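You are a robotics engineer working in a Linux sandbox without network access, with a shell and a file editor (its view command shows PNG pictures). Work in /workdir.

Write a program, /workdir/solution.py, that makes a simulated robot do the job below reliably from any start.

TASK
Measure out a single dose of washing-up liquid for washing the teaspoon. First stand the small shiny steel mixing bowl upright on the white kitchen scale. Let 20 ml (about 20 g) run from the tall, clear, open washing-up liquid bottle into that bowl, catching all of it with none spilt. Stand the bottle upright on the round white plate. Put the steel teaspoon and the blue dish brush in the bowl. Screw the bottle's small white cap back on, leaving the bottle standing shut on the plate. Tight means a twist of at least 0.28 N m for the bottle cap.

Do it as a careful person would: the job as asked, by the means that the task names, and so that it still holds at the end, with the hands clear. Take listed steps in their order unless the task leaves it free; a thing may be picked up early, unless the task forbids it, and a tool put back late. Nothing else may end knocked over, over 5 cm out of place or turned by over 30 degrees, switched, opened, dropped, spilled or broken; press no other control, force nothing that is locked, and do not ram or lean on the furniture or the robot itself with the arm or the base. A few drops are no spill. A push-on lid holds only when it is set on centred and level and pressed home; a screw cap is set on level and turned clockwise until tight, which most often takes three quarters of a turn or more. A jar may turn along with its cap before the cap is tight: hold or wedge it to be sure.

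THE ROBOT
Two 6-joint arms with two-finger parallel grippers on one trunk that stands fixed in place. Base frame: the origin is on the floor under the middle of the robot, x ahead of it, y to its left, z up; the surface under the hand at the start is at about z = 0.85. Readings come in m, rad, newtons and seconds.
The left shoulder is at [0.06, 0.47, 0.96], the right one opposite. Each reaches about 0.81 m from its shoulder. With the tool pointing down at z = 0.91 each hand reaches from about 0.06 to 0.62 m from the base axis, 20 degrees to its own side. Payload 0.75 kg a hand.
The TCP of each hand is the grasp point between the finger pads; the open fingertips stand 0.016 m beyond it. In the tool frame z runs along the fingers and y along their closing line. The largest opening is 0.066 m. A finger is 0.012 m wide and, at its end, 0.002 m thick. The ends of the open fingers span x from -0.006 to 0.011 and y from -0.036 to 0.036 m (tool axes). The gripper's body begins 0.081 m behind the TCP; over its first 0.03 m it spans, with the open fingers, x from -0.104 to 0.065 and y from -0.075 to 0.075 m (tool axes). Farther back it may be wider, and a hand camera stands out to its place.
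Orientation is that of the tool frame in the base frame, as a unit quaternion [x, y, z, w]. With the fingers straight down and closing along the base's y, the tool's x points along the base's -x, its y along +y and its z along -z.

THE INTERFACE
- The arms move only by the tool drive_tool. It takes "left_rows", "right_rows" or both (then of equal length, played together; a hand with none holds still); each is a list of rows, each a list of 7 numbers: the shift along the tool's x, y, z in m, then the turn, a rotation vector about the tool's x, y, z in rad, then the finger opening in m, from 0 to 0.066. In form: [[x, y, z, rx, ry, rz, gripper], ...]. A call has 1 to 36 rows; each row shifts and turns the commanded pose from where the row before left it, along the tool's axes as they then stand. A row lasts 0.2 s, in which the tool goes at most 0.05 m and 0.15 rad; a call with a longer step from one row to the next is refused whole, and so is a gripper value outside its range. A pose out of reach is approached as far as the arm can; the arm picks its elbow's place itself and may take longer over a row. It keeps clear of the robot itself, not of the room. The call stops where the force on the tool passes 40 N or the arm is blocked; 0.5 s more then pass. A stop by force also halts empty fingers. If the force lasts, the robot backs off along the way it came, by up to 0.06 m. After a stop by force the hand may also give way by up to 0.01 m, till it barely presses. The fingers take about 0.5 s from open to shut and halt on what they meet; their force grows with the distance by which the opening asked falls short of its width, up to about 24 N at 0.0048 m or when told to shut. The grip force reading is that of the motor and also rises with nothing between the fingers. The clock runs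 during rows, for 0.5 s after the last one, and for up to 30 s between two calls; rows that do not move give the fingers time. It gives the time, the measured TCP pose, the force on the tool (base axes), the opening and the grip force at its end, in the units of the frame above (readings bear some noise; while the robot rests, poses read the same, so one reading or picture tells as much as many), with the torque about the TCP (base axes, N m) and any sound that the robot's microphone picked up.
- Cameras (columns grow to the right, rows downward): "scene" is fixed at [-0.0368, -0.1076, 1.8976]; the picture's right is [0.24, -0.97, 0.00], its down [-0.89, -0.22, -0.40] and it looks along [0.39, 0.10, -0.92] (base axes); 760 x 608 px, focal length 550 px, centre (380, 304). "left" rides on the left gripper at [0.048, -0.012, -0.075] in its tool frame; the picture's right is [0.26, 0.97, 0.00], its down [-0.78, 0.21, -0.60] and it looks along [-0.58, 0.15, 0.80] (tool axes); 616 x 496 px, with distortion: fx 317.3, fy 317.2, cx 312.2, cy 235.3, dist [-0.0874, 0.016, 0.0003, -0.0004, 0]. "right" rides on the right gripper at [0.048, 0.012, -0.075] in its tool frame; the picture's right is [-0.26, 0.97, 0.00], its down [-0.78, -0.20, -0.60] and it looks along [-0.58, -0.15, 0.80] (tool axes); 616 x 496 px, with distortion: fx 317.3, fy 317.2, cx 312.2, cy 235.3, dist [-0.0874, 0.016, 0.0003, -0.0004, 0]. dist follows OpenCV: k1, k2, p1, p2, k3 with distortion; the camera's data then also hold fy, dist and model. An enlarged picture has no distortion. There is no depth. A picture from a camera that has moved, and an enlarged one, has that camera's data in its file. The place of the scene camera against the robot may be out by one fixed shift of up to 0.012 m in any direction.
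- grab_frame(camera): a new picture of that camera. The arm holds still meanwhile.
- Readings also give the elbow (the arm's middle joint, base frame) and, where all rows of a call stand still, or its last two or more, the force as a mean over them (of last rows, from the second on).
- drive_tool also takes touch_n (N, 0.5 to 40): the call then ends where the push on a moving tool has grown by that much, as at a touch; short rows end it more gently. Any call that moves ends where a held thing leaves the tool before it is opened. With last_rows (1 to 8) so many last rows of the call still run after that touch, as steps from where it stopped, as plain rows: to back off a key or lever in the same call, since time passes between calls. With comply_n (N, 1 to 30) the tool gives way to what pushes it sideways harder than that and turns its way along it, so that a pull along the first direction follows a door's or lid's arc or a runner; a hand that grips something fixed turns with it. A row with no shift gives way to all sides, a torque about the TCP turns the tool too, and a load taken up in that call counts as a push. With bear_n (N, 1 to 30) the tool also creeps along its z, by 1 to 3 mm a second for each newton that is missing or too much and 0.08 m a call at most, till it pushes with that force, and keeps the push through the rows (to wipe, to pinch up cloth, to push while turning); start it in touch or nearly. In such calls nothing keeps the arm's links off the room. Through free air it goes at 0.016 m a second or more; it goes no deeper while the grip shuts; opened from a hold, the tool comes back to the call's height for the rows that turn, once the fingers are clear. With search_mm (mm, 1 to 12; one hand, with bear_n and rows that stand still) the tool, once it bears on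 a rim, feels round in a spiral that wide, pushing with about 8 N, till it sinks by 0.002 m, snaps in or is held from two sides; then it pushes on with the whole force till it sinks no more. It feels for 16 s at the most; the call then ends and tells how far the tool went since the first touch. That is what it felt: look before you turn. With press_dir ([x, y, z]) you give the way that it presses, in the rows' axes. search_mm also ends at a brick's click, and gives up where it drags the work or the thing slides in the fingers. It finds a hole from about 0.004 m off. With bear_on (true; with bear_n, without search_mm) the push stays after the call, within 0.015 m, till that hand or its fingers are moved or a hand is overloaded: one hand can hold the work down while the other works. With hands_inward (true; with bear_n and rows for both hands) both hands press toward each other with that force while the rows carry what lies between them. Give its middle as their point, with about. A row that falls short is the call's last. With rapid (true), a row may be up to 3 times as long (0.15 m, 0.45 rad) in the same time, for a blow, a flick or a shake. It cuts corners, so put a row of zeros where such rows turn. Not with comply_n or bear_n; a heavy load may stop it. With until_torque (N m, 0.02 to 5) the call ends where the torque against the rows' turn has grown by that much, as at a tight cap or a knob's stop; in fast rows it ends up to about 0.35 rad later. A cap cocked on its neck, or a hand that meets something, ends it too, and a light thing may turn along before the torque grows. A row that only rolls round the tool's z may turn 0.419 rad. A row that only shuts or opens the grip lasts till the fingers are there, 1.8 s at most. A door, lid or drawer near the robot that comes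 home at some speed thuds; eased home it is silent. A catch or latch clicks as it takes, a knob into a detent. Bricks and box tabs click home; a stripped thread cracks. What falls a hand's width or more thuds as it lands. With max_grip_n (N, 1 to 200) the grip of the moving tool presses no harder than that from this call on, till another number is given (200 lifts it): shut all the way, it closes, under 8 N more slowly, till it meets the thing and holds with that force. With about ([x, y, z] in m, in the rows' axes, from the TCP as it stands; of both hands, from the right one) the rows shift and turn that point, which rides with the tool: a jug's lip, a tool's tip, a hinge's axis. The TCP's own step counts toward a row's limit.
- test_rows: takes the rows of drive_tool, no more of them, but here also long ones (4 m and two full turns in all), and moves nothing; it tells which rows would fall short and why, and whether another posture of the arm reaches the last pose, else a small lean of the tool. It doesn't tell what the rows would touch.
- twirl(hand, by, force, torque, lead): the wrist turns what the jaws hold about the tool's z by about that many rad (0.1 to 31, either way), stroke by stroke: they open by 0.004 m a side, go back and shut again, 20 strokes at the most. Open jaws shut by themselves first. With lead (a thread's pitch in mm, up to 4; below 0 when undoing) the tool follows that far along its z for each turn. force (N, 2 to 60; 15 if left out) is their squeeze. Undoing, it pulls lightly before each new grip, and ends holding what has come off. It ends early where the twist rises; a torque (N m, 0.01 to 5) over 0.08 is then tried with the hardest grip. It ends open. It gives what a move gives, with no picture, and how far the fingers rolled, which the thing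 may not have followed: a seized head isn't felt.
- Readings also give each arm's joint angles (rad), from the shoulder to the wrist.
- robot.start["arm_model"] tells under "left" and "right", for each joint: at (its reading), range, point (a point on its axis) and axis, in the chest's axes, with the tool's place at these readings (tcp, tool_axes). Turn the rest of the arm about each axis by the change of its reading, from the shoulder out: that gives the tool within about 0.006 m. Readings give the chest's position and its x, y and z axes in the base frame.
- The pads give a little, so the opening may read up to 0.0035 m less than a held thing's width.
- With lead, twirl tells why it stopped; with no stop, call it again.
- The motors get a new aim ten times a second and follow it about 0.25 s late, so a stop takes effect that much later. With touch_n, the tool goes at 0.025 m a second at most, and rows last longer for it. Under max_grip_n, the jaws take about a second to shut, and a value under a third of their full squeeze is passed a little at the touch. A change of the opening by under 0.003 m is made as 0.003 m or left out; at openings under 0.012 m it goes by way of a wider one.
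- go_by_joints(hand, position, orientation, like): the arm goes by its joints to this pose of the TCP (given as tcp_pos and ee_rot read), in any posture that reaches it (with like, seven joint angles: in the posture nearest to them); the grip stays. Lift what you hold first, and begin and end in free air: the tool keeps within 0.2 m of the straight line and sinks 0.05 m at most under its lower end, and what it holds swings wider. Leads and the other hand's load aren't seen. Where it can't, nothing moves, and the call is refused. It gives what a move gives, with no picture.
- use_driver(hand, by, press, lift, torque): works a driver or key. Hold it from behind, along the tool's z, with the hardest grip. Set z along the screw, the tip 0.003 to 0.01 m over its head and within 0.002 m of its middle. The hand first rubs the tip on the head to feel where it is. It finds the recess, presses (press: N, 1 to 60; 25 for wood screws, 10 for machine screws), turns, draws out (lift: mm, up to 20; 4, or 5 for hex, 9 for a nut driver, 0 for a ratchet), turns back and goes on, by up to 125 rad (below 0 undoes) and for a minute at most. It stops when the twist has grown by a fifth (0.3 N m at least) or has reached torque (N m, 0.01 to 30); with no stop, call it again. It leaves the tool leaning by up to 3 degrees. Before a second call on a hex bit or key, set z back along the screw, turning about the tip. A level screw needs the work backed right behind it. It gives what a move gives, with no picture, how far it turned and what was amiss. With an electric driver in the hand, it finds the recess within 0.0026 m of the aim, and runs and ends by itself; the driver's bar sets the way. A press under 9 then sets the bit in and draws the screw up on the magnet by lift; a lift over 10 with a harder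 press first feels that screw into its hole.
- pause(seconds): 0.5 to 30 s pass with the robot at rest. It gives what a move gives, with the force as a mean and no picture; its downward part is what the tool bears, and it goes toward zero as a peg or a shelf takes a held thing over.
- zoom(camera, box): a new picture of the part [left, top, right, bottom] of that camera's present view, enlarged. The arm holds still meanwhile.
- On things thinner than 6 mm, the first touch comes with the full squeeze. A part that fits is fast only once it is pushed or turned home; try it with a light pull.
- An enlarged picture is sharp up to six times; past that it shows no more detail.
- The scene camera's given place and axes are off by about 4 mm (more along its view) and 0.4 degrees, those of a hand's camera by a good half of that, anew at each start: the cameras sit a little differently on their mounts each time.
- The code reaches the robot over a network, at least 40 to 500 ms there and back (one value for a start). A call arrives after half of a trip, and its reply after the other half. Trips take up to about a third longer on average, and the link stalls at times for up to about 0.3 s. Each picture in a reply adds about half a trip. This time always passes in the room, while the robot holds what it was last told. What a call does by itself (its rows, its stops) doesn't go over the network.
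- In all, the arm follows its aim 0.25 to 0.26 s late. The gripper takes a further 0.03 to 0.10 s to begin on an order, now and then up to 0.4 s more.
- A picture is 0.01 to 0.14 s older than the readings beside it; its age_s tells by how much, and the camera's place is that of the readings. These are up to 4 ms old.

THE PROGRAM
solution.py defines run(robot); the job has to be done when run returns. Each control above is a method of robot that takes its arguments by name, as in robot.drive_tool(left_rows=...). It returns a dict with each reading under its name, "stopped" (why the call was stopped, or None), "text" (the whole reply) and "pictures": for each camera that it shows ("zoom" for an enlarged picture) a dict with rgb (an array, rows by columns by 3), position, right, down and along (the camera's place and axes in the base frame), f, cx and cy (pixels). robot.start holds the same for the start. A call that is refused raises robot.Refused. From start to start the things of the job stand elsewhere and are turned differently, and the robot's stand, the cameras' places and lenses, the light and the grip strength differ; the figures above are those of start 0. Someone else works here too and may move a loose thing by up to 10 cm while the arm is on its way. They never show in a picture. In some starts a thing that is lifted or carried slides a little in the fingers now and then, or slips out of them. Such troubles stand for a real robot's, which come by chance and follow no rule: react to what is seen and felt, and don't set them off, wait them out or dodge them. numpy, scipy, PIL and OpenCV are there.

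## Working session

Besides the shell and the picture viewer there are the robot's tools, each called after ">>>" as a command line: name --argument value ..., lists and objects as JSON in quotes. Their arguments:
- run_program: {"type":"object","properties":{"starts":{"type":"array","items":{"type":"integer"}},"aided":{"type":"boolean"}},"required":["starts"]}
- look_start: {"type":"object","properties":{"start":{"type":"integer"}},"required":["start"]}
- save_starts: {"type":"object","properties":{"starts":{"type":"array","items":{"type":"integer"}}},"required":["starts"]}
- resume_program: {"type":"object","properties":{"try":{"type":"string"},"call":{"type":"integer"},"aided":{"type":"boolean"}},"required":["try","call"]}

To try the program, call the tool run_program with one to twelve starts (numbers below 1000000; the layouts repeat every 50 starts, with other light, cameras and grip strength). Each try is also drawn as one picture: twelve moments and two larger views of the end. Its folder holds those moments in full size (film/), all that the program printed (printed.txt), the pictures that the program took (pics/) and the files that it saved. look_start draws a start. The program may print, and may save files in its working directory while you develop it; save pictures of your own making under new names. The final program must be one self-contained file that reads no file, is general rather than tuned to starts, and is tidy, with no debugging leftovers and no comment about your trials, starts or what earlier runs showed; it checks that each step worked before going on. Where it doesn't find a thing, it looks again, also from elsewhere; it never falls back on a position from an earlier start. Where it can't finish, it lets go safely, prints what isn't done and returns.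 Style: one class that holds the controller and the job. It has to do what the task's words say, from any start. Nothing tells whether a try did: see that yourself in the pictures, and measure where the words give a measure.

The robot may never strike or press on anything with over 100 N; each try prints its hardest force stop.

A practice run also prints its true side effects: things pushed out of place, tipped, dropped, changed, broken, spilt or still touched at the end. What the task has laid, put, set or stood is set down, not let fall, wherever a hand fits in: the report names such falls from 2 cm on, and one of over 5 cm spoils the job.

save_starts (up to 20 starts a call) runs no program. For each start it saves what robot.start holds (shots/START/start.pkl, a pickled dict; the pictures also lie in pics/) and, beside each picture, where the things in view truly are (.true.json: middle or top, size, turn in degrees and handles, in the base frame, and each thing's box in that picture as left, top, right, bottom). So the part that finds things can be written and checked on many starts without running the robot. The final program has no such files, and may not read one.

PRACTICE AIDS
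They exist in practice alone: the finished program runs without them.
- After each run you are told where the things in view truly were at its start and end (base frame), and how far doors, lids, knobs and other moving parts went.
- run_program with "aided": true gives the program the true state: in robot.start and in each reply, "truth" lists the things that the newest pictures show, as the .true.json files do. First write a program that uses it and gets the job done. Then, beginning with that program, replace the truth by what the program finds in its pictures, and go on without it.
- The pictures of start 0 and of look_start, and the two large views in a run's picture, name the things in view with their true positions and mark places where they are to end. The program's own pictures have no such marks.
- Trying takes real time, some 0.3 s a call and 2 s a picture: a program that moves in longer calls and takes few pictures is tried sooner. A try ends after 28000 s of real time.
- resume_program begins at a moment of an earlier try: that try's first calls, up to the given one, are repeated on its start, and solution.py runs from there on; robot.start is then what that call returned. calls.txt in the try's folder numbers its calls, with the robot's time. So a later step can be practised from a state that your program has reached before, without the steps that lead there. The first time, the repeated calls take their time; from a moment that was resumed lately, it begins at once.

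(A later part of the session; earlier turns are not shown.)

```bash
cd /workdir; ls; cat mk.sh; cat src/f_job.py
```

```text
__pycache__
dev
mk.sh
mo.py
pics
py
runs
shots
solution.py
src
start0
tmp
tools_mont.py
#!/bin/bash
cd /workdir; cat src/[a-y]_*.py > tmp/core.py
if [ -n "$1" ]; then cat tmp/core.py dev/hooks.py dev/$1.py > solution.py; else cat tmp/core.py src/z_run.py > solution.py; fi
python3 -m py_compile solution.py && wc -l solution.py

    # ------------------------------------------------------------------ the steps of the job

    def survey(self):
        """Find the things and calibrate the cameras and the arms."""
        for hand in HANDS:
            self.park(hand)
        scale = self.find("scale")
        self.obstacles["rest"] = [(*self.spot(scale, [x, y, 0])[:2], radius, COUNTER + height) for x, y, radius, height in TAKEN]
        for name in ("bowl", "plate", "bottle"):
            self.find(name)
        self.draw_map()
        for hand in HANDS:
            self.calibrate(hand)
            self.park(hand)
        for name in ("scale", "bowl", "plate", "bottle", "brush", "spoon", "cap"):
            with contextlib.suppress(RuntimeError):
                self.find(name)

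    def bowl_on_scale(self):
        return self.apart(self.find("bowl"), self.found["scale"]) < 0.035

    def stand_bowl(self):
        """Take the bowl by its rim and stand it on the scale, unless it stands there."""
        def grips(bowl):
            toward = self.bearing(SHOULDER["left"] - bowl[:3])
            carried = self.about_z(self.bearing(SHOULDER["left"] - scale[:3]) - toward)
            for swing, lean, roll in itertools.product(*map(np.radians, (range(-60, 61, 15), range(-30, 31, 10), (-90, 90)))):
                axes = self.tool(toward + swing + np.pi, 78 * DEG, roll) @ self.about_y(lean)
                rim = 0.099 * self.heading(toward + swing) + 0.09 * UP
                stretch = np.linalg.norm(scale[:3] + 0.05 * UP + carried @ (rim - HAND * axes[:, 2]) - SHOULDER["left"])
                yield (0.3 * abs(swing) + 0.5 * abs(lean) + 20 * max(stretch - 0.57, 0),
                       [(bowl[:3] + rim - 0.06 * axes[:, 2], axes), (bowl[:3] + rim, axes)])

        def settings():
            for aside, yaw in itertools.product((0, 0.008, 0.016), np.arange(-60, 61, 10) * DEG):
                point, axes = self.holding_at("left", self.spot(scale, [0, aside, PAN_HEIGHT]), self.found["bowl"][3] + yaw)
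                yield 25 * aside + 0.2 * abs(yaw), [(point + 0.035 * UP, axes), (point, axes)]

        if self.bowl_on_scale():
            return
        scale = self.find("scale")
        self.move("left", *self.approach_open("left", "bowl", grips, 0.05), within=0.002)
        self.lift("left", "bowl", 0.055)
        over, (point, axes) = self.choose("left", settings(), ["scale"], from_here=True)[1]
        self.move("left", over, step=0.015)
        self.check_grip("left", "bowl")
        self.lower("left", point, axes, 0.018, 0.001)
        self.let_go("left", 0.035, -0.06 * axes[:, 2])
        self.park("left")
        if not self.bowl_on_scale():
            raise RuntimeError("the bowl isn't on the scale")

    def approach_bowl(self, hand, plans, touch=()):
        poses = self.approach(hand, "bowl", plans, touch)
        if self.found["bowl"][2] == COUNTER:
            raise RuntimeError("the bowl has left the scale")
        return poses

    def work_place(self):
        """The nearest place for the plate at which the left hand reaches the bottle and the right one its neck."""
        plate, scale = self.found["plate"][:3], self.found["scale"]
        places = plate + np.array([[x, y, 0] for x in np.arange(-0.2, 0.051, 0.005) for y in np.arange(-0.1, 0.3, 0.005)])
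        left, right = (np.linalg.norm((places - SHOULDER[hand])[:, :2], axis=1) for hand in HANDS)
        faults = (left - 0.785).clip(0) + (right - 0.4).clip(0) + (scale[0] + FRONT_EDGE + 0.05 - places[:, 0]).clip(0)
        for name in set(self.found) & set(self.obstacles) - {"plate"}:
            if self.apart(self.found[name], plate) > 0.06:
                posts = np.array(self.obstacles[name])
                room = (np.linalg.norm(places[:, None, :2] - posts[:, :2], axis=2) - posts[:, 2]).min(1)
                faults += 2 * (PLATE_RADIUS + 0.01 - room).clip(0)
        return places[np.argmin(np.linalg.norm(places - plate, axis=1) + 10 * faults)]

    def slide_plate(self, target):
        """Push the plate, with the bottle on it, to a place with the two fingertips of the right hand."""
        def pushes(plate):
            toward = self.bearing(target - plate[:3])
            for pitch, roll in itertools.product((90, 82, 75, 68, 60, 52), (0, np.pi)):
                axes = self.tool(toward, pitch * DEG, roll)
                behind = (0.006 + self.tip_depth(axes, OPEN)) * UP - (0.102 + 0.01 * np.cos(pitch * DEG)) * self.heading(toward)
                start = plate[:3] + behind - 0.015 * self.heading(toward)
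                yield 0.02 * (90 - pitch), [(start + 0.05 * UP, axes), (start, axes), (plate[:3] + behind, axes)]

        *way_down, (point, axes) = self.approach_open("right", "plate", pushes)
        way = target - self.found["plate"][:3]
        if self.plate_home is None:
            self.plate_home = self.found["plate"][:3]
        self.move("right", *way_down, within=0.003)
        self.move("right", (point + way, axes), step=0.005, free=False)
        for name in ("plate", "bottle") if self.found["bottle"][2] > COUNTER else ("plate",):
            self.note(name, self.found[name] + [*way, 0])
        back = -0.02 * self.heading(self.bearing(way))
        self.move("right", (point + way + back, axes), (point + way + back + 0.05 * UP, axes))
        self.park("right")

    def drag_plate(self, target):
        """Draw the empty plate to a place with the two fingertips of the right hand in its well."""
        def grips(plate):
            toward = self.bearing(target - plate[:3])
            point = plate[:3] + 0.04 * self.heading(toward) + (PLATE_FLOOR + 0.018) * UP
            for roll in (0, np.pi):
                axes = self.tool(toward, np.pi / 2, roll)
                yield 0, [(point + 0.058 * UP, axes), (point, axes)]

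        _, (point, axes) = self.approach_open("right", "plate", grips)
        way = target - self.found["plate"][:3]
        if self.plate_home is None:
            self.plate_home = self.found["plate"][:3]
        self.lower("right", point, axes, 0.012, 0.01)
        way += 0.012 * self.heading(self.bearing(way))
        self.move("right", (point - 0.008 * UP, axes), (point - 0.008 * UP + way, axes), step=0.005, free=False)
        self.note("plate", np.r_[target, 0])
        self.move("right", (point + 0.06 * UP + way, axes), free=False)
        self.park("right")

    def bring_plate_near(self):
        """Slide the plate to where both hands reach a bottle on it, if it stands too far off."""
        for _ in range(3):
            if self.apart(self.find("plate"), self.work_place()) < 0.016:
                break
            (self.slide_plate if self.found["bottle"][2] > COUNTER else self.drag_plate)(self.work_place())

    def return_plate(self):
        """Slide the plate back to where it stood."""
        for _ in range(3):
            if self.plate_home is None or self.apart(self.find("plate"), self.plate_home) < 0.025:
                return
            self.find("bottle")
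            self.slide_plate(self.plate_home)
        raise RuntimeError("the plate isn't back in its place")

    def cap_grips(self, cap, pitches=(90,)):
        toward = self.bearing(cap[:3] - SHOULDER["right"])
        for pitch, swing in itertools.product(pitches, np.array([0, -20, 20, -45, 45, -90, 90]) * DEG):
            axes = self.tool(toward + swing, pitch * DEG)
            point = cap[:3] + (0.005 + self.tip_depth(axes, 0.033)) * UP
            point -= (point[2] - cap[2] - 0.014) * np.tan((90 - pitch) * DEG) * self.heading(toward + swing)
            yield 0.02 * (90 - pitch) + 0.2 * abs(swing), [(point + 0.055 * UP, axes), (point, axes)]

    def handy(self, point):
        """Whether the right hand can take the cap from above at a point while the bottle stands on the plate."""
        plate, shoulder = self.found["plate"][:3], SHOULDER["right"]
        swing = self.wrap(self.bearing(point - shoulder) - self.bearing(plate - shoulder))
        return 0.3 < self.apart(point, shoulder) < 0.54 and swing < -0.33 and self.apart(point, plate) > 0.145

    def lay_cap_ready(self):
        """Move the cap to the nearest handy place."""
        def settings():
            cap, scale = self.found["cap"], self.found["scale"]
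            for x, y in itertools.product(np.arange(FRONT_EDGE + 0.06, FREE_DEPTH, 0.02), np.arange(-0.85, -0.25, 0.02)):
                target = self.spot(scale, [x, y, 0])
                if self.handy(target) and all(self.apart(target, post) > post[2] + 0.08 for post in self.obstacles["rest"]):
                    swing = self.bearing(target - SHOULDER["right"]) - self.bearing(cap[:3] - SHOULDER["right"])
                    point, axes = self.holding_at("right", target, cap[3] + swing)
                    yield 5 * self.apart(target, cap), [(point + 0.05 * UP, axes), (point, axes)]

        poses = self.approach_open("right", "cap", lambda cap: self.cap_grips(cap, (90, 80, 70, 60, 50)))
        self.move("right", *poses, within=0.0015)
        self.lift("right", "cap", 0.05)
        over, (point, axes) = self.choose("right", settings(), ["counter"], from_here=True)[1]
        self.move("right", over, step=0.02)
        self.check_grip("right", "cap")
        self.lower("right", point, axes, 0.014, 0.003)
        self.let_go("right", 0.035, 0.055 * UP)
        self.find("cap", ("right", "scene"))
        self.park("right")

    def prepare(self):
        """Make room for the work with two hands before the bottle stands in the way."""
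        self.bring_plate_near()
        if not self.handy(self.known("cap")[:3]):
            self.lay_cap_ready()

    @staticmethod
    def wrist_up(q):
        """Whether the wrist is bent the way that leaves its roll free for pouring."""
        return q[4] < 0

    def turn_bottle(self):
        """Turn the standing bottle's length toward the right arm. Its neck is oval and falls in line with the fingers."""
        def grips(bottle):
            neck = bottle[:3] + (BOTTLE_HEIGHT - 0.009) * UP
            angle = self.wrap(self.bearing(neck - SHOULDER["right"]) - bottle[3], np.pi)
            choices = np.radians([(0, 20, 40, 55), (0, 10, 25, 45), (0, 10, 20, 30)])
            for end, askew, short, pitch in itertools.product((0, np.pi), *choices):
                first, last = (self.tool(bottle[3] + end + np.sign(angle) * turn, pitch) for turn in (askew, abs(angle) - short))
                if askew <= abs(angle) - short > 0.2:
                    yield (0.6 * askew + 3 * short + pitch,
                           [(neck - 0.07 * first[:, 2], first), (neck, first), (neck, last), (neck - 0.07 * last[:, 2], last)])

        ready, first, last, clear = self.approach_open("right", "bottle", grips, suits=self.wrist_up)
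        self.move("right", ready, first, within=0.003)
        self.grasp("right", "neck")
        self.move("right", last, step=0.006, free=False)
        self.note("bottle", np.r_[self.found["bottle"][:3], self.bearing(last[1][:, 2])])
        self.let_go("right", OPEN, clear[0] - last[0])
        self.park("right")

    def take_bottle(self):
        """Take the bottle across its narrow side, having turned it first if that can't be reached."""
        def grips(bottle):
            for azimuth, height in itertools.product(bottle[3] + np.array([0, np.pi]), (0.15, 0.165)):
                axes = self.tool(azimuth, 0)
                point = bottle[:3] + height * UP + 0.004 * axes[:, 2]
                yield 20 * (height - 0.15), [(point - 0.095 * axes[:, 2], axes), (point, axes), (point + 0.06 * UP, axes)]

        self.grip["right"] = OPEN
        for _ in range(3):
            if self.can("right", grips(self.find("bottle")), ["bottle"], self.wrist_up):
                break
            self.turn_bottle()
        self.move("right", *self.approach("right", "bottle", grips, suits=self.wrist_up)[:2], within=0.002)
        self.lift("right", "bottle", 0.06)

    def watch_scale(self):
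        """Point the left hand's camera at the display."""
        def stations():
            for side in (38, 25, 50, 10):
                toward = self.found["scale"][3] - side * DEG
                point = self.spot(self.found["scale"], DISPLAY) - 0.164 * self.heading(toward) + 0.16 * UP
                yield 0.01 * abs(side - 38), [(point, self.tool(toward, 80 * DEG))]

        self.grip["left"] = OPEN
        self.travel("left", self.choose("left", stations())[0])
        return self.grab("left")

    def pour(self, view, tilt):
        """Dip the tilted bottle again and again, as far as gives a few grams each time, until the scale shows the dose."""
        level, weight = self.joints("right")[5] + tilt, self.weigh(view)
        tilt, running = tilt + 12 * DEG, False
        while weight < self.empty_weight + DOSE and tilt < 117 * DEG:
            self.check_grip("right", "bottle")
            dip, rest = (np.r_[self.joints("right")[:5], level - angle] for angle in (tilt, tilt - 7 * DEG))
            self.follow("right", self.sweep(self.joints("right"), dip, 0.09) + [dip] * 2 + [rest] * 4, free=False)
            gained = self.weigh(view, None if running else weight) - weight
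            if gained < -5:
                raise RuntimeError("the bowl has left the scale")
            weight += gained
            flow = max(gained, 0) + (3 if gained > 0 and not running else 0)
            wanted = np.clip((self.empty_weight + DOSE - weight) / 2.2, 1, 3.5)
            tilt += DEG * (0.6 * (wanted ** 0.67 - flow ** 0.67) + 0.04 * gained)
            running |= gained > 0

    def dose(self):
        """Tip the bottle over the bowl while the left hand's camera reads the scale."""
        def pourings(bowl):
            length = BOTTLE_HEIGHT - self.held["right"][1][0]
            for azimuth in np.arange(-10, 61, 5) * DEG:
                point = bowl[:3] - (length + 0.025) * self.heading(azimuth + np.pi / 2) + 0.185 * UP
                tipped = [(point, self.tool(azimuth, 0, -tilt * DEG)) for tilt in (70, 118)]
                yield abs(azimuth - 15 * DEG), [(point + 0.01 * UP, self.tool(azimuth, 0)), *tipped]

        self.stand_bowl()
        self.take_bottle()
        upright, tipped, _ = self.approach_bowl("right", pourings)
        view = self.watch_scale()
        if self.empty_weight is None:
            self.empty_weight = self.weigh(view)
        self.move("right", tipped, step=0.02, within=0.003)
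        try:
            self.pour(view, 70 * DEG)
        finally:
            self.move("right", tipped, step=0.02, free=False)
            self.ask("pause", seconds=1.5)
            self.move("right", upright, step=0.02, free=False)
        weight = self.weigh(view)
        self.park("left")
        if weight < self.empty_weight + DOSE - 1:
            raise RuntimeError(f"only {weight - self.empty_weight} g ran from the bottle")
        self.weight = weight

    def bottle_on_plate(self):
        return self.apart(self.find("plate"), self.find("bottle")) < 0.03

    def stand_bottle(self):
        """Stand the bottle in the middle of the plate, its length toward the left arm as far as that goes."""
        def settings(plate):
            wanted = self.bearing(plate[:3] - SHOULDER["left"])
            for yaw in np.arange(-180, 180, 5) * DEG:
                point, axes = self.holding_at("right", plate[:3] + PLATE_FLOOR * UP, yaw)
                yield 2 * abs(self.wrap(yaw - wanted, np.pi)), [(point + 0.065 * UP, axes), (point, axes)]

        if "right" not in self.held:
            if self.bottle_on_plate():
                return
            self.take_bottle()
        _, (point, axes) = self.approach("right", "plate", settings)
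        self.check_grip("right", "bottle")
        self.lower("right", point, axes, 0.038, 0.016)
        self.let_go("right", OPEN, -0.085 * axes[:, 2], 0.17 * UP)
        self.park("right")
        if not self.bottle_on_plate():
            raise RuntimeError("the bottle isn't on the plate")

    def layings(self, bowl):
        """Ways to lay what the left hand holds in the bowl; the deeper it lies, the better."""
        _, offset, turn = self.held["left"]
        balls, count = self.gripper("left"), len(self.load["left"])
        draws = np.random.default_rng(0).uniform([-np.pi, -0.3, -1, -0.08, -0.03], [np.pi, 0.8, 1, 0.04, 0.03], (40000, 5))
        axes = Rotation.from_euler("ZYX", draws[:, :3]).as_matrix() @ turn.T
        points = Rotation.from_euler("z", draws[:, :1]).apply(np.c_[draws[:, 3:], 0 * draws[:, 0]]) - axes @ offset
        middles = points[:, None] + balls[:, :3] @ axes.transpose(0, 2, 1)
        across, wall = np.linalg.norm(middles[..., :2], axis=2), np.linspace(0, 0.15, 300)
        needs, gaps = [], np.abs(wall[:, None] - wall)
        for k, radius in enumerate(balls[:, 3] + np.where(np.arange(len(balls)) < count + 2, 0.006, 0.009)):
            rests = (np.interp(wall, *BOWL_INSIDE) + np.sqrt((radius ** 2 - gaps ** 2).clip(0))) * (gaps < radius)
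            needs.append(np.interp(across[:, k], wall, rests.max(1)) - middles[:, k, 2])
        points[:, 2] += np.max(needs, axis=0)
        costs = 60 * (2 * np.max(needs, axis=0) - np.max(needs[:count], axis=0) + middles[:, :count, 2].mean(1))
        points += bowl[:3]
        good = (across[:, count - 1] < 0.09) & ((across[:, :count] < BOWL_RADIUS) | (middles[:, :count, 0] > 0.02)).all(1)
        good &= np.linalg.norm(points + 0.05 * UP - HAND * axes[:, :, 2] - SHOULDER["left"], axis=1) < 0.615
        for k in np.nonzero(good)[0]:
            back = 0.05 * UP - 0.03 * self.heading(self.bearing(bowl[:3] - SHOULDER["left"]))
            yield costs[k], [(points[k] + back + 0.03 * UP, axes[k]), (points[k] + 0.015 * UP, axes[k]), (points[k], axes[k])]

    def bowl_has_gained(self):
        """Whether the scale shows that something has come into the bowl since it was last read."""
        before, self.weight = self.weight, self.weigh(self.watch_scale())
        self.park("left")
        return self.weight > before + 4

    def handle_grips(self, name, place, inward=0.0, steepest=(30, 24)):
        """Grips on a handle, at or inward of its best spot, with the hand leaning along it and canted across it."""
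        along, above, slant, opening = HANDLES[name]
        leans, cants = (np.arange(-most, most + 1, step) * DEG for most, step in zip(steepest, (10, 6)))
        for end, lean, cant in itertools.product((0, np.pi), leans, cants):
            leaning = self.tool(place[3] + end, np.pi / 2 - lean)
            axes = leaning @ self.turn([cant, 0, 0])
            point = self.spot(place, [along + inward, 0, 0]) + leaning @ [-0.002, 0, 0.008] - 0.016 * axes[:, 2]
            point[2] = COUNTER + above + self.tip_depth(axes, opening)
            yield abs(lean * np.cos(end) - slant) + 4 * abs(cant) + 1.5 * (end == 0), [(point + 0.055 * UP, axes), (point, axes)]

    def take_by_handle(self, name, wide=OPEN, **limits):
        """Take the spoon or the brush with the left hand. For the flat spoon, the fingertips feel for the counter."""
        _, above, _, opening = HANDLES[name]
        ready, (point, axes) = self.approach_open("left", name, lambda place: self.handle_grips(name, place, **limits), wide)
        self.grip["left"] = opening
        self.move("left", ready, (point + 0.014 * UP, axes))
        self.lower("left", point, axes, 0.012, 0.001 if above else 0.012)
        self.lift("left", name, 0.055)

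    def spoon_in_reach(self, place):
        """Whether the left hand could take the spoon by its handle at a place, with a bent elbow and room to spare."""
        touch = "spoon", "counter"
        try:
            q, poses = self.choose("left", self.handle_grips("spoon", place), touch)
        except RuntimeError:
            return False
        return q[2] > 0.6 and self.clearance("left", self.trace("left", poses, q, 0.03, 0.2), touch) > 0.005

    def bring_spoon_near(self):
        """Take the spoon by its neck, with the hand slanting far out, and lay it where its handle is in reach."""
        def settings():
            for place in places:
                point, axes = self.holding_at("left", place[:3], place[3])
                cost = 10 * self.apart(place, SHOULDER["left"]) + 0.5 * abs(place[3] - yaw)
                yield cost, [(point + 0.05 * UP, axes), (point, axes)]

        scale, yaw = self.found["scale"], self.found["spoon"][3]
        places = [np.r_[self.spot(scale, [FRONT_EDGE + 0.055, y, 0]), yaw + turn * DEG]
                  for y in np.arange(-0.16, 0.01, 0.02) for turn in (0, -25, 25, -50, 50)]
        places = list(filter(self.spoon_in_reach, places))
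        if not places:
            return
        self.take_by_handle("spoon", 0.04, inward=0.045, steepest=(50, 42))
        over, (point, axes) = self.choose("left", settings(), ["counter"], from_here=True)[1]
        self.move("left", over)
        self.check_grip("left", "spoon")
        self.lower("left", point, axes, 0.014, 0.002)
        self.let_go("left", 0.022, 0.055 * UP)
        self.park("left")
        self.find("spoon")

    def put_in_bowl(self, name):
        """Take the spoon or the brush by its handle and lay it in the bowl."""
        if self.weight is None:
            raise RuntimeError("the dose has to come first")
        if name in self.taken_at:
            self.stand_bowl()
            if self.bowl_has_gained():
                return
        place = self.find(name)
        if name == "spoon" and not self.spoon_in_reach(place):
            self.bring_spoon_near()
        self.take_by_handle(name)
        poses = self.approach_bowl("left", self.layings, ["scale", "spoon"])
        self.check_grip("left", name)
        self.move("left", *poses[:2], step=0.01, within=0.003)
        self.move("left", poses[2], step=0.005, free=False)
        self.check_grip("left", name)
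        balls = self.body("left", self.joints("left"))[:len(self.load["left"])]
        self.part_with("left")
        self.obstacles[name] = np.c_[balls[:, :2], balls[:, 3] + 0.03, balls[:, 2] + balls[:, 3] + 0.01]
        self.fingers("left", self.gap("left") + 0.016)
        self.move("left", *poses[1::-1], free=False)
        if not self.bowl_has_gained():
            raise RuntimeError(f"the {name} isn't in the bowl")

    def put_spoon_in(self):
        self.put_in_bowl("spoon")

    def put_brush_in(self):
        self.put_in_bowl("brush")

    def steady_bottle(self):
        """Hold the standing bottle with the left hand, and bear on it a little, or the arm would creep up with it."""
        def grips(bottle):
            toward = self.bearing(bottle[:3] - SHOULDER["left"])
            askew = self.wrap(bottle[3] - toward, np.pi)
            for share, short in itertools.product((1, 0.75, 0.5, 0.25), (0, 0.005, 0.01, 0.015)):
                axes = self.tool(toward + share * askew, 0)
                point = bottle[:3] + 0.125 * UP - short * axes[:, 2]
                if (1 - share) * abs(askew) < 20 * DEG:
                    yield 3 * (1 - share) * abs(askew) + 30 * short, [(point - 0.085 * axes[:, 2], axes), (point, axes)]

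        def firm(q):
            return abs(q[3]) < 1.7

        self.grip["left"] = OPEN
        if not self.can("left", grips(self.find("bottle")), ["bottle"], firm):
            self.take_bottle()
            self.stand_bottle()
        self.move("left", *self.approach("left", "bottle", grips, suits=firm), step=0.008, within=0.0015)
        self.grasp("left", "bottle")
        point, axes = self.pose("left")
        self.move("left", (point - 0.004 * UP, axes), free=False)

    def top_of_bottle(self):
        """Roughly where the mouth of the held bottle is. The bottle leans as it is shifted, so its top moves most."""
        standing = self.found["bottle"]
        fit, held = self.locate("bottle", self.cameras["scene"], standing)
        return standing[:3] + BOTTLE_HEIGHT * UP + (1.35 * (held - standing)[:3] if fit + EXPECTED > CERTAIN["bottle"] else 0)

    def over_neck(self):
        """The axes of the right tool at the start of a stroke."""
        return self.tool(self.bearing(self.found["bottle"][:3] - SHOULDER["right"]), np.pi / 2, -2.85)

    def set_cap_on(self):
        """Fetch the cap and let it down over the neck."""
        mouth, axes = self.top_of_bottle(), self.over_neck()
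        self.move("right", *self.approach_open("right", "cap", self.cap_grips), within=0.001)
        self.lift("right", "cap", 0.05)
        beside = mouth + 0.018 * UP - axes @ (self.held["right"][1] + [0.03, 0, 0])
        self.travel("right", self.choose("right", [(0, [(beside, axes)])], ["bottle"])[0])
        for _ in range(3):
            self.check_grip("right", "cap")
            self.held["right"] = "cap", self.find_held_cap(), axes.T
            mouth = self.find_mouth(mouth, axes)
            point = self.holding_at("right", mouth, 0)[0]
            self.move("right", (point + 0.014 * UP, axes), step=0.01)
            borne = self.lower("right", point, axes, 0.006, CAP_DEPTH + 0.013, within=0.001)
            if self.pose("right")[0][2] > point[2] - 0.6 * CAP_DEPTH:
                self.roll("right", 0, bear_n=8, search_mm=6)
            if borne and abs(point[2] - CAP_DEPTH - self.pose("right")[0][2]) < 0.4 * CAP_DEPTH:
                return self.part_with("right")
            self.move("right", (point + 0.018 * UP, axes), step=0.006, free=False)
        raise RuntimeError("the cap doesn't go over the neck")

    def regrip_cap(self):
        """Take the cap on the neck in the middle of the fingers, with the wrist rolled back, and bear on it a little."""
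        point, axes = self.found["cap"][:3] + 0.019 * UP, self.over_neck()
        if self.grip["right"] == 0:
            self.fall_in_step("right")
            self.fingers("right", self.gap("right") + 0.016)
            self.follow("right", self.sweep(self.joints("right"), np.r_[self.joints("right")[:5], -2.85], 0.14))
        else:
            self.travel("right", self.choose("right", [(0, [(point + 0.045 * UP, axes), (point, axes)])], ["bottle", "cap"])[0])
        self.move("right", (point, axes), within=0.001)
        self.grasp("right", "cap")
        self.move("right", (point - 0.006 * UP, axes), free=False)

    def tighten_cap(self):
        """Turn the cap clockwise, stroke by stroke, until the twist is well past tight or the fingers slip on it."""
        readings, twists = [], np.zeros(1)
        for _ in range(3):
            self.regrip_cap()
            while self.joints("right")[5] < 2.7:
                self.roll("right", 0.07 if twists[-1] > 0.08 else 0.2)
                self.check_grip("right", "cap")
                readings.append(self.reading["right_ft_torque"][2])
                twists = readings - np.median(readings[:9])
                if twists[-1] > TIGHT + 0.2 or (twists.max() > TIGHT + 0.02 and twists.argmax() < len(twists) - 4):
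                    return
        raise RuntimeError("the cap doesn't get tight")

    def shut_bottle(self):
        """Screw the cap on with the right hand while the left one keeps the bottle from turning."""
        if not (self.cap_tight and self.cap_on()):
            self.stand_bottle()
            self.bring_plate_near()
            if not self.cap_on() and not self.can("right", self.cap_grips(self.known("cap")), ["cap", "counter"]):
                self.lay_cap_ready()
            self.steady_bottle()
            if not self.cap_on() or self.find("cap")[2] == COUNTER:
                self.set_cap_on()
            self.tighten_cap()
            self.cap_tight, sideways = True, 0.05 * self.pose("right")[1][:, 0]
            self.let_go("right", OPEN, 0.045 * UP, 0.02 * UP + sideways, 0.02 * UP - sideways)
            self.park("right")
            self.let_go("left", OPEN, -0.085 * self.pose("left")[1][:, 2])
            self.park("left")
        if not self.bottle_on_plate() or self.find("cap")[2] == COUNTER:
            raise RuntimeError("the bottle doesn't stand shut on the plate")

    # ------------------------------------------------------------------ the whole job

    def attempt(self, step):
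        """Try a step up to four times, clearing the hands after each mishap. Gives the last mishap, or None."""
        for _ in range(4):
            try:
                return step()
            except (RuntimeError, self.robot.Refused) as trouble:
                mishap = str(trouble)
            for hand in 2 * HANDS[::-1]:
                with contextlib.suppress(RuntimeError, self.robot.Refused):
                    self.clear(hand)
        return mishap

    def do(self):
        """Do the steps in their order, and print those that couldn't be done."""
        mishap = self.attempt(self.survey)
        if mishap:
            print(f"Nothing is done: {mishap}.")
            return
        for step, words in ((self.stand_bowl, "stand the bowl on the scale"), (self.prepare, None),
                            (self.dose, "dose the liquid"), (self.stand_bottle, "stand the bottle on the plate"),
                            (self.put_spoon_in, "put the spoon in the bowl"), (self.put_brush_in, "put the brush in the bowl"),
                            (self.shut_bottle, "screw the cap on"), (self.return_plate, "slide the plate back")):
            mishap = self.attempt(step)
            if mishap and words:
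                print(f"Not done: {words}, as {mishap}.")
```

View /workdir/tmp/m.png

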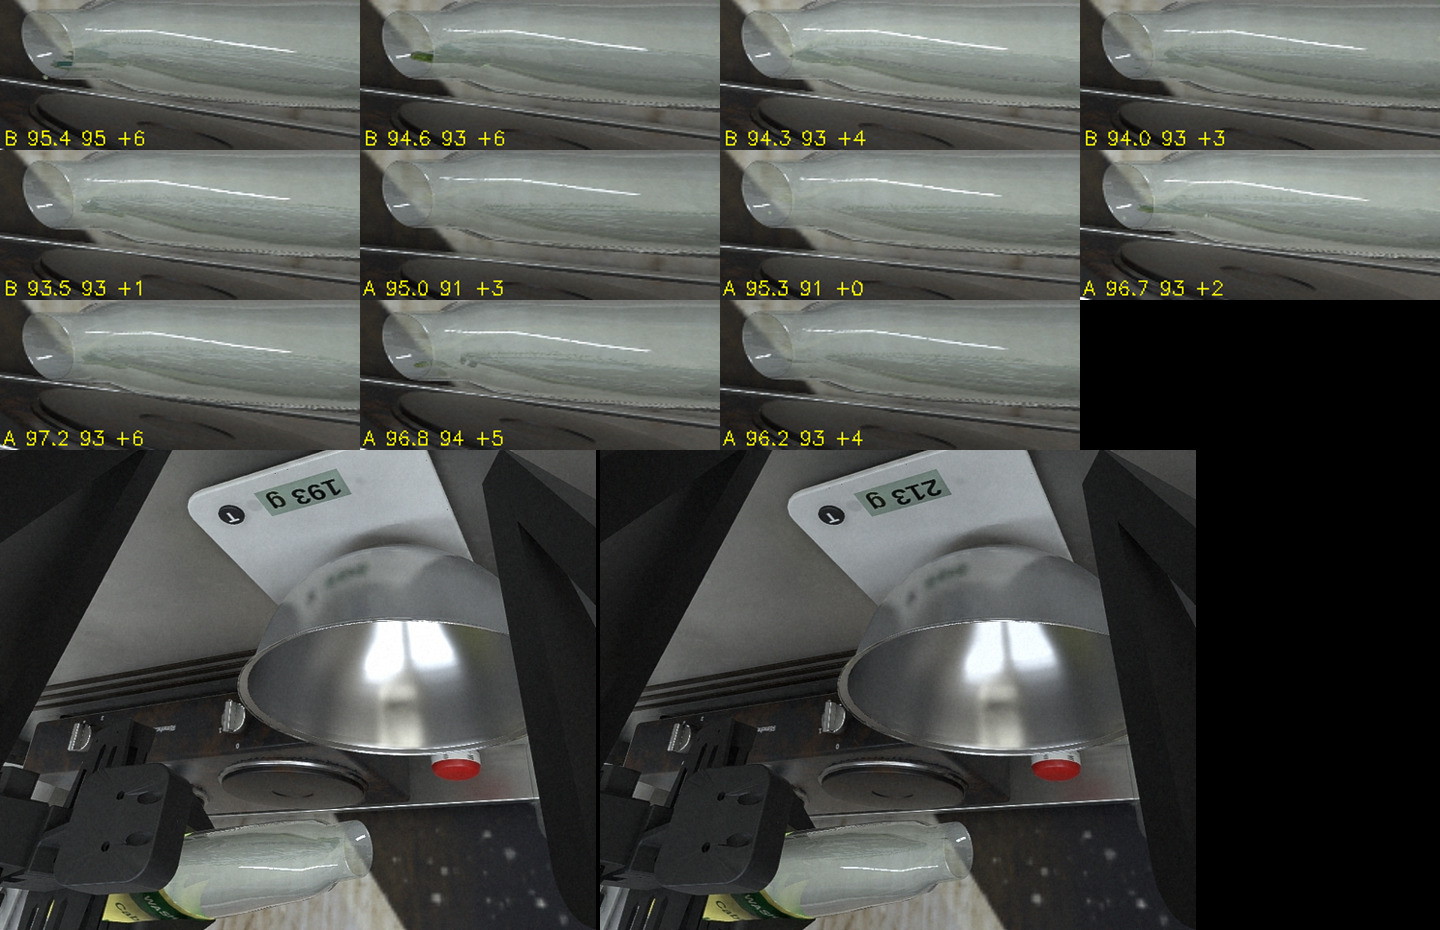

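```bash
cd /workdir; cat dev/x12.py; cat tmp/ed.py; cat tmp/sum.sh; cat dev/x8.py
```

```text
class Probe(Dev):
    def watch_scale(self):
        def stations():
            for side in (38, 25, 50, 10):
                toward = self.found["scale"][3] - side * DEG
                point = self.spot(self.found["scale"], DISPLAY) - 0.18 * self.heading(toward) + 0.15 * UP
                yield 0.01 * abs(side - 38), [(point, self.tool(toward, 68 * DEG))]
        self.grip["left"] = OPEN
        self.travel("left", self.choose("left", stations())[0])
        return self.grab("left")
    def shot(s,view,tag,tilt,gained):
        from PIL import Image
        p,R=s.pose('right'); _,off,turn=s.held['right']; base=p+R@off; up=R@turn[:,2]; mouth=base+BOTTLE_HEIGHT*up
        v=s.enlarge(view,mouth-0.06*up,0.075)
        r,c=np.mgrid[-30:70,-25:215]*0.0006
        P=mouth-c[...,None]*up-r[...,None]*UP
        im=s.sample(s.corrected(v),P)[0].copy(); t=(s.now.get(NAMES['bottle']) or {})
        cv2.putText(im,'%s %.1f %s +%d'%(tag,tilt/DEG,t.get('tilt'),gained),(2,96),0,0.42,(255,255,0),1)
        s.k=getattr(s,'k',0)+1; Image.fromarray(im).save('my_%02d_%s.png'%(s.k,tag))
        s.log('DIP',tag,'%.2f'%(tilt/DEG),'gained',gained,'rest %.2f'%((s.level-s.joints('right')[5])/DEG),'true',t.get('tilt'),t.get('foot_top_z'),'gap',s.gap('right'))
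    def dips(self,view,tag,tilt,back,gain,weight,goal,running):
        while weight < goal and tilt < 117 * DEG:
            dip, rest = (np.r_[self.joints("right")[:5], self.level - angle] for angle in (tilt, tilt - back * DEG))
            self.follow("right", self.sweep(self.joints("right"), dip, 0.09) + [dip] * 2 + [rest] * 4, free=False)
            gained = self.weigh(view, None if running else weight) - weight
            if running or gained: self.shot(view,tag,tilt,gained)
            weight += gained
            flow = max(gained, 0) + (3 if gained > 0 and not running else 0)
            wanted = np.clip((goal - weight) / 2.2, 1, 3.5)
            last=tilt
            tilt += DEG * (gain * (wanted ** 0.67 - flow ** 0.67) + 0.04 * gained)
            running |= gained > 0
        return last,weight
    def pour(self, view, tilt):
        self.level, weight = self.joints("right")[5] + tilt, self.weigh(view)
        tilt,weight=self.dips(view,'A',tilt+12*DEG,7,0.6,weight,weight+20,False)
        tilt,weight=self.dips(view,'B',tilt-1.0*DEG,4,0.5,weight,weight+20,True)
        tilt-=3.5*DEG; goal=weight+15; run=False
        for k in range(14):
            self.follow("right",[np.r_[self.joints("right")[:5], self.level - tilt]],free=False) if k==0 else self.ask('drive_tool',right_rows=[[0,0,0,0,0,-step*DEG,0]])
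            self.ask('pause',seconds=1)
            gained=self.weigh(view)-weight; weight+=gained; self.shot(view,'C',tilt,gained); run|=gained>0
            step=0.2 if run else 0.5; tilt+=step*DEG
            if weight>=goal: break
        self.in_step['right']=False
    def do(s):
        for step in (s.survey,s.stand_bowl,s.prepare,s.dose,s.stand_bottle): s.attempt(step)
        from PIL import Image
        Image.fromarray(s.enlarge(s.cameras['scene'],s.found['bowl'][:3]+[0.03,-0.15,0],0.17)['rgb']).save('end.png')
        print('g',s.weight,' '.join(s.notes)[:200])
def run(robot):
    Probe(robot).do()
import sys
def sub(f,a,b,n=1):
    p='/workdir/src/'+f; t=open(p).read()
    assert t.count(a)>=1,('missing',f,a)
    assert n==0 or t.count(a)==n,('count',t.count(a),f,a)
    open(p,'w').write(t.replace(a,b))
def cut(f,start,end,new):
    """replace from the line that begins with start up to (not including) end"""
    p='/workdir/src/'+f; t=open(p).read()
    assert t.count(start)==1,('count',t.count(start),f,start)
    i=t.index(start); j=t.index(end,i+1) if end else len(t)
    open(p,'w').write(t[:i]+new+t[j:])
#!/bin/bash
# summary of a batch
for d in runs/$1_start*; do echo -n "${d#runs/}: W "; grep "WEIGH" $d/log.txt | awk '{printf "%s ",$5}' | tail -c 44; echo -n " T "; grep ROLL $d/log.txt | tail -4 | awk '{printf "%s ",$9}'; grep -h "^Not\|^Nothing" $d/printed.txt | tr '\n' ' '; grep -h SOUND $d/log.txt | awk '{printf "%s%s ",$1,$6}'; echo; done
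def run(robot):
    Dev(robot).do()
```

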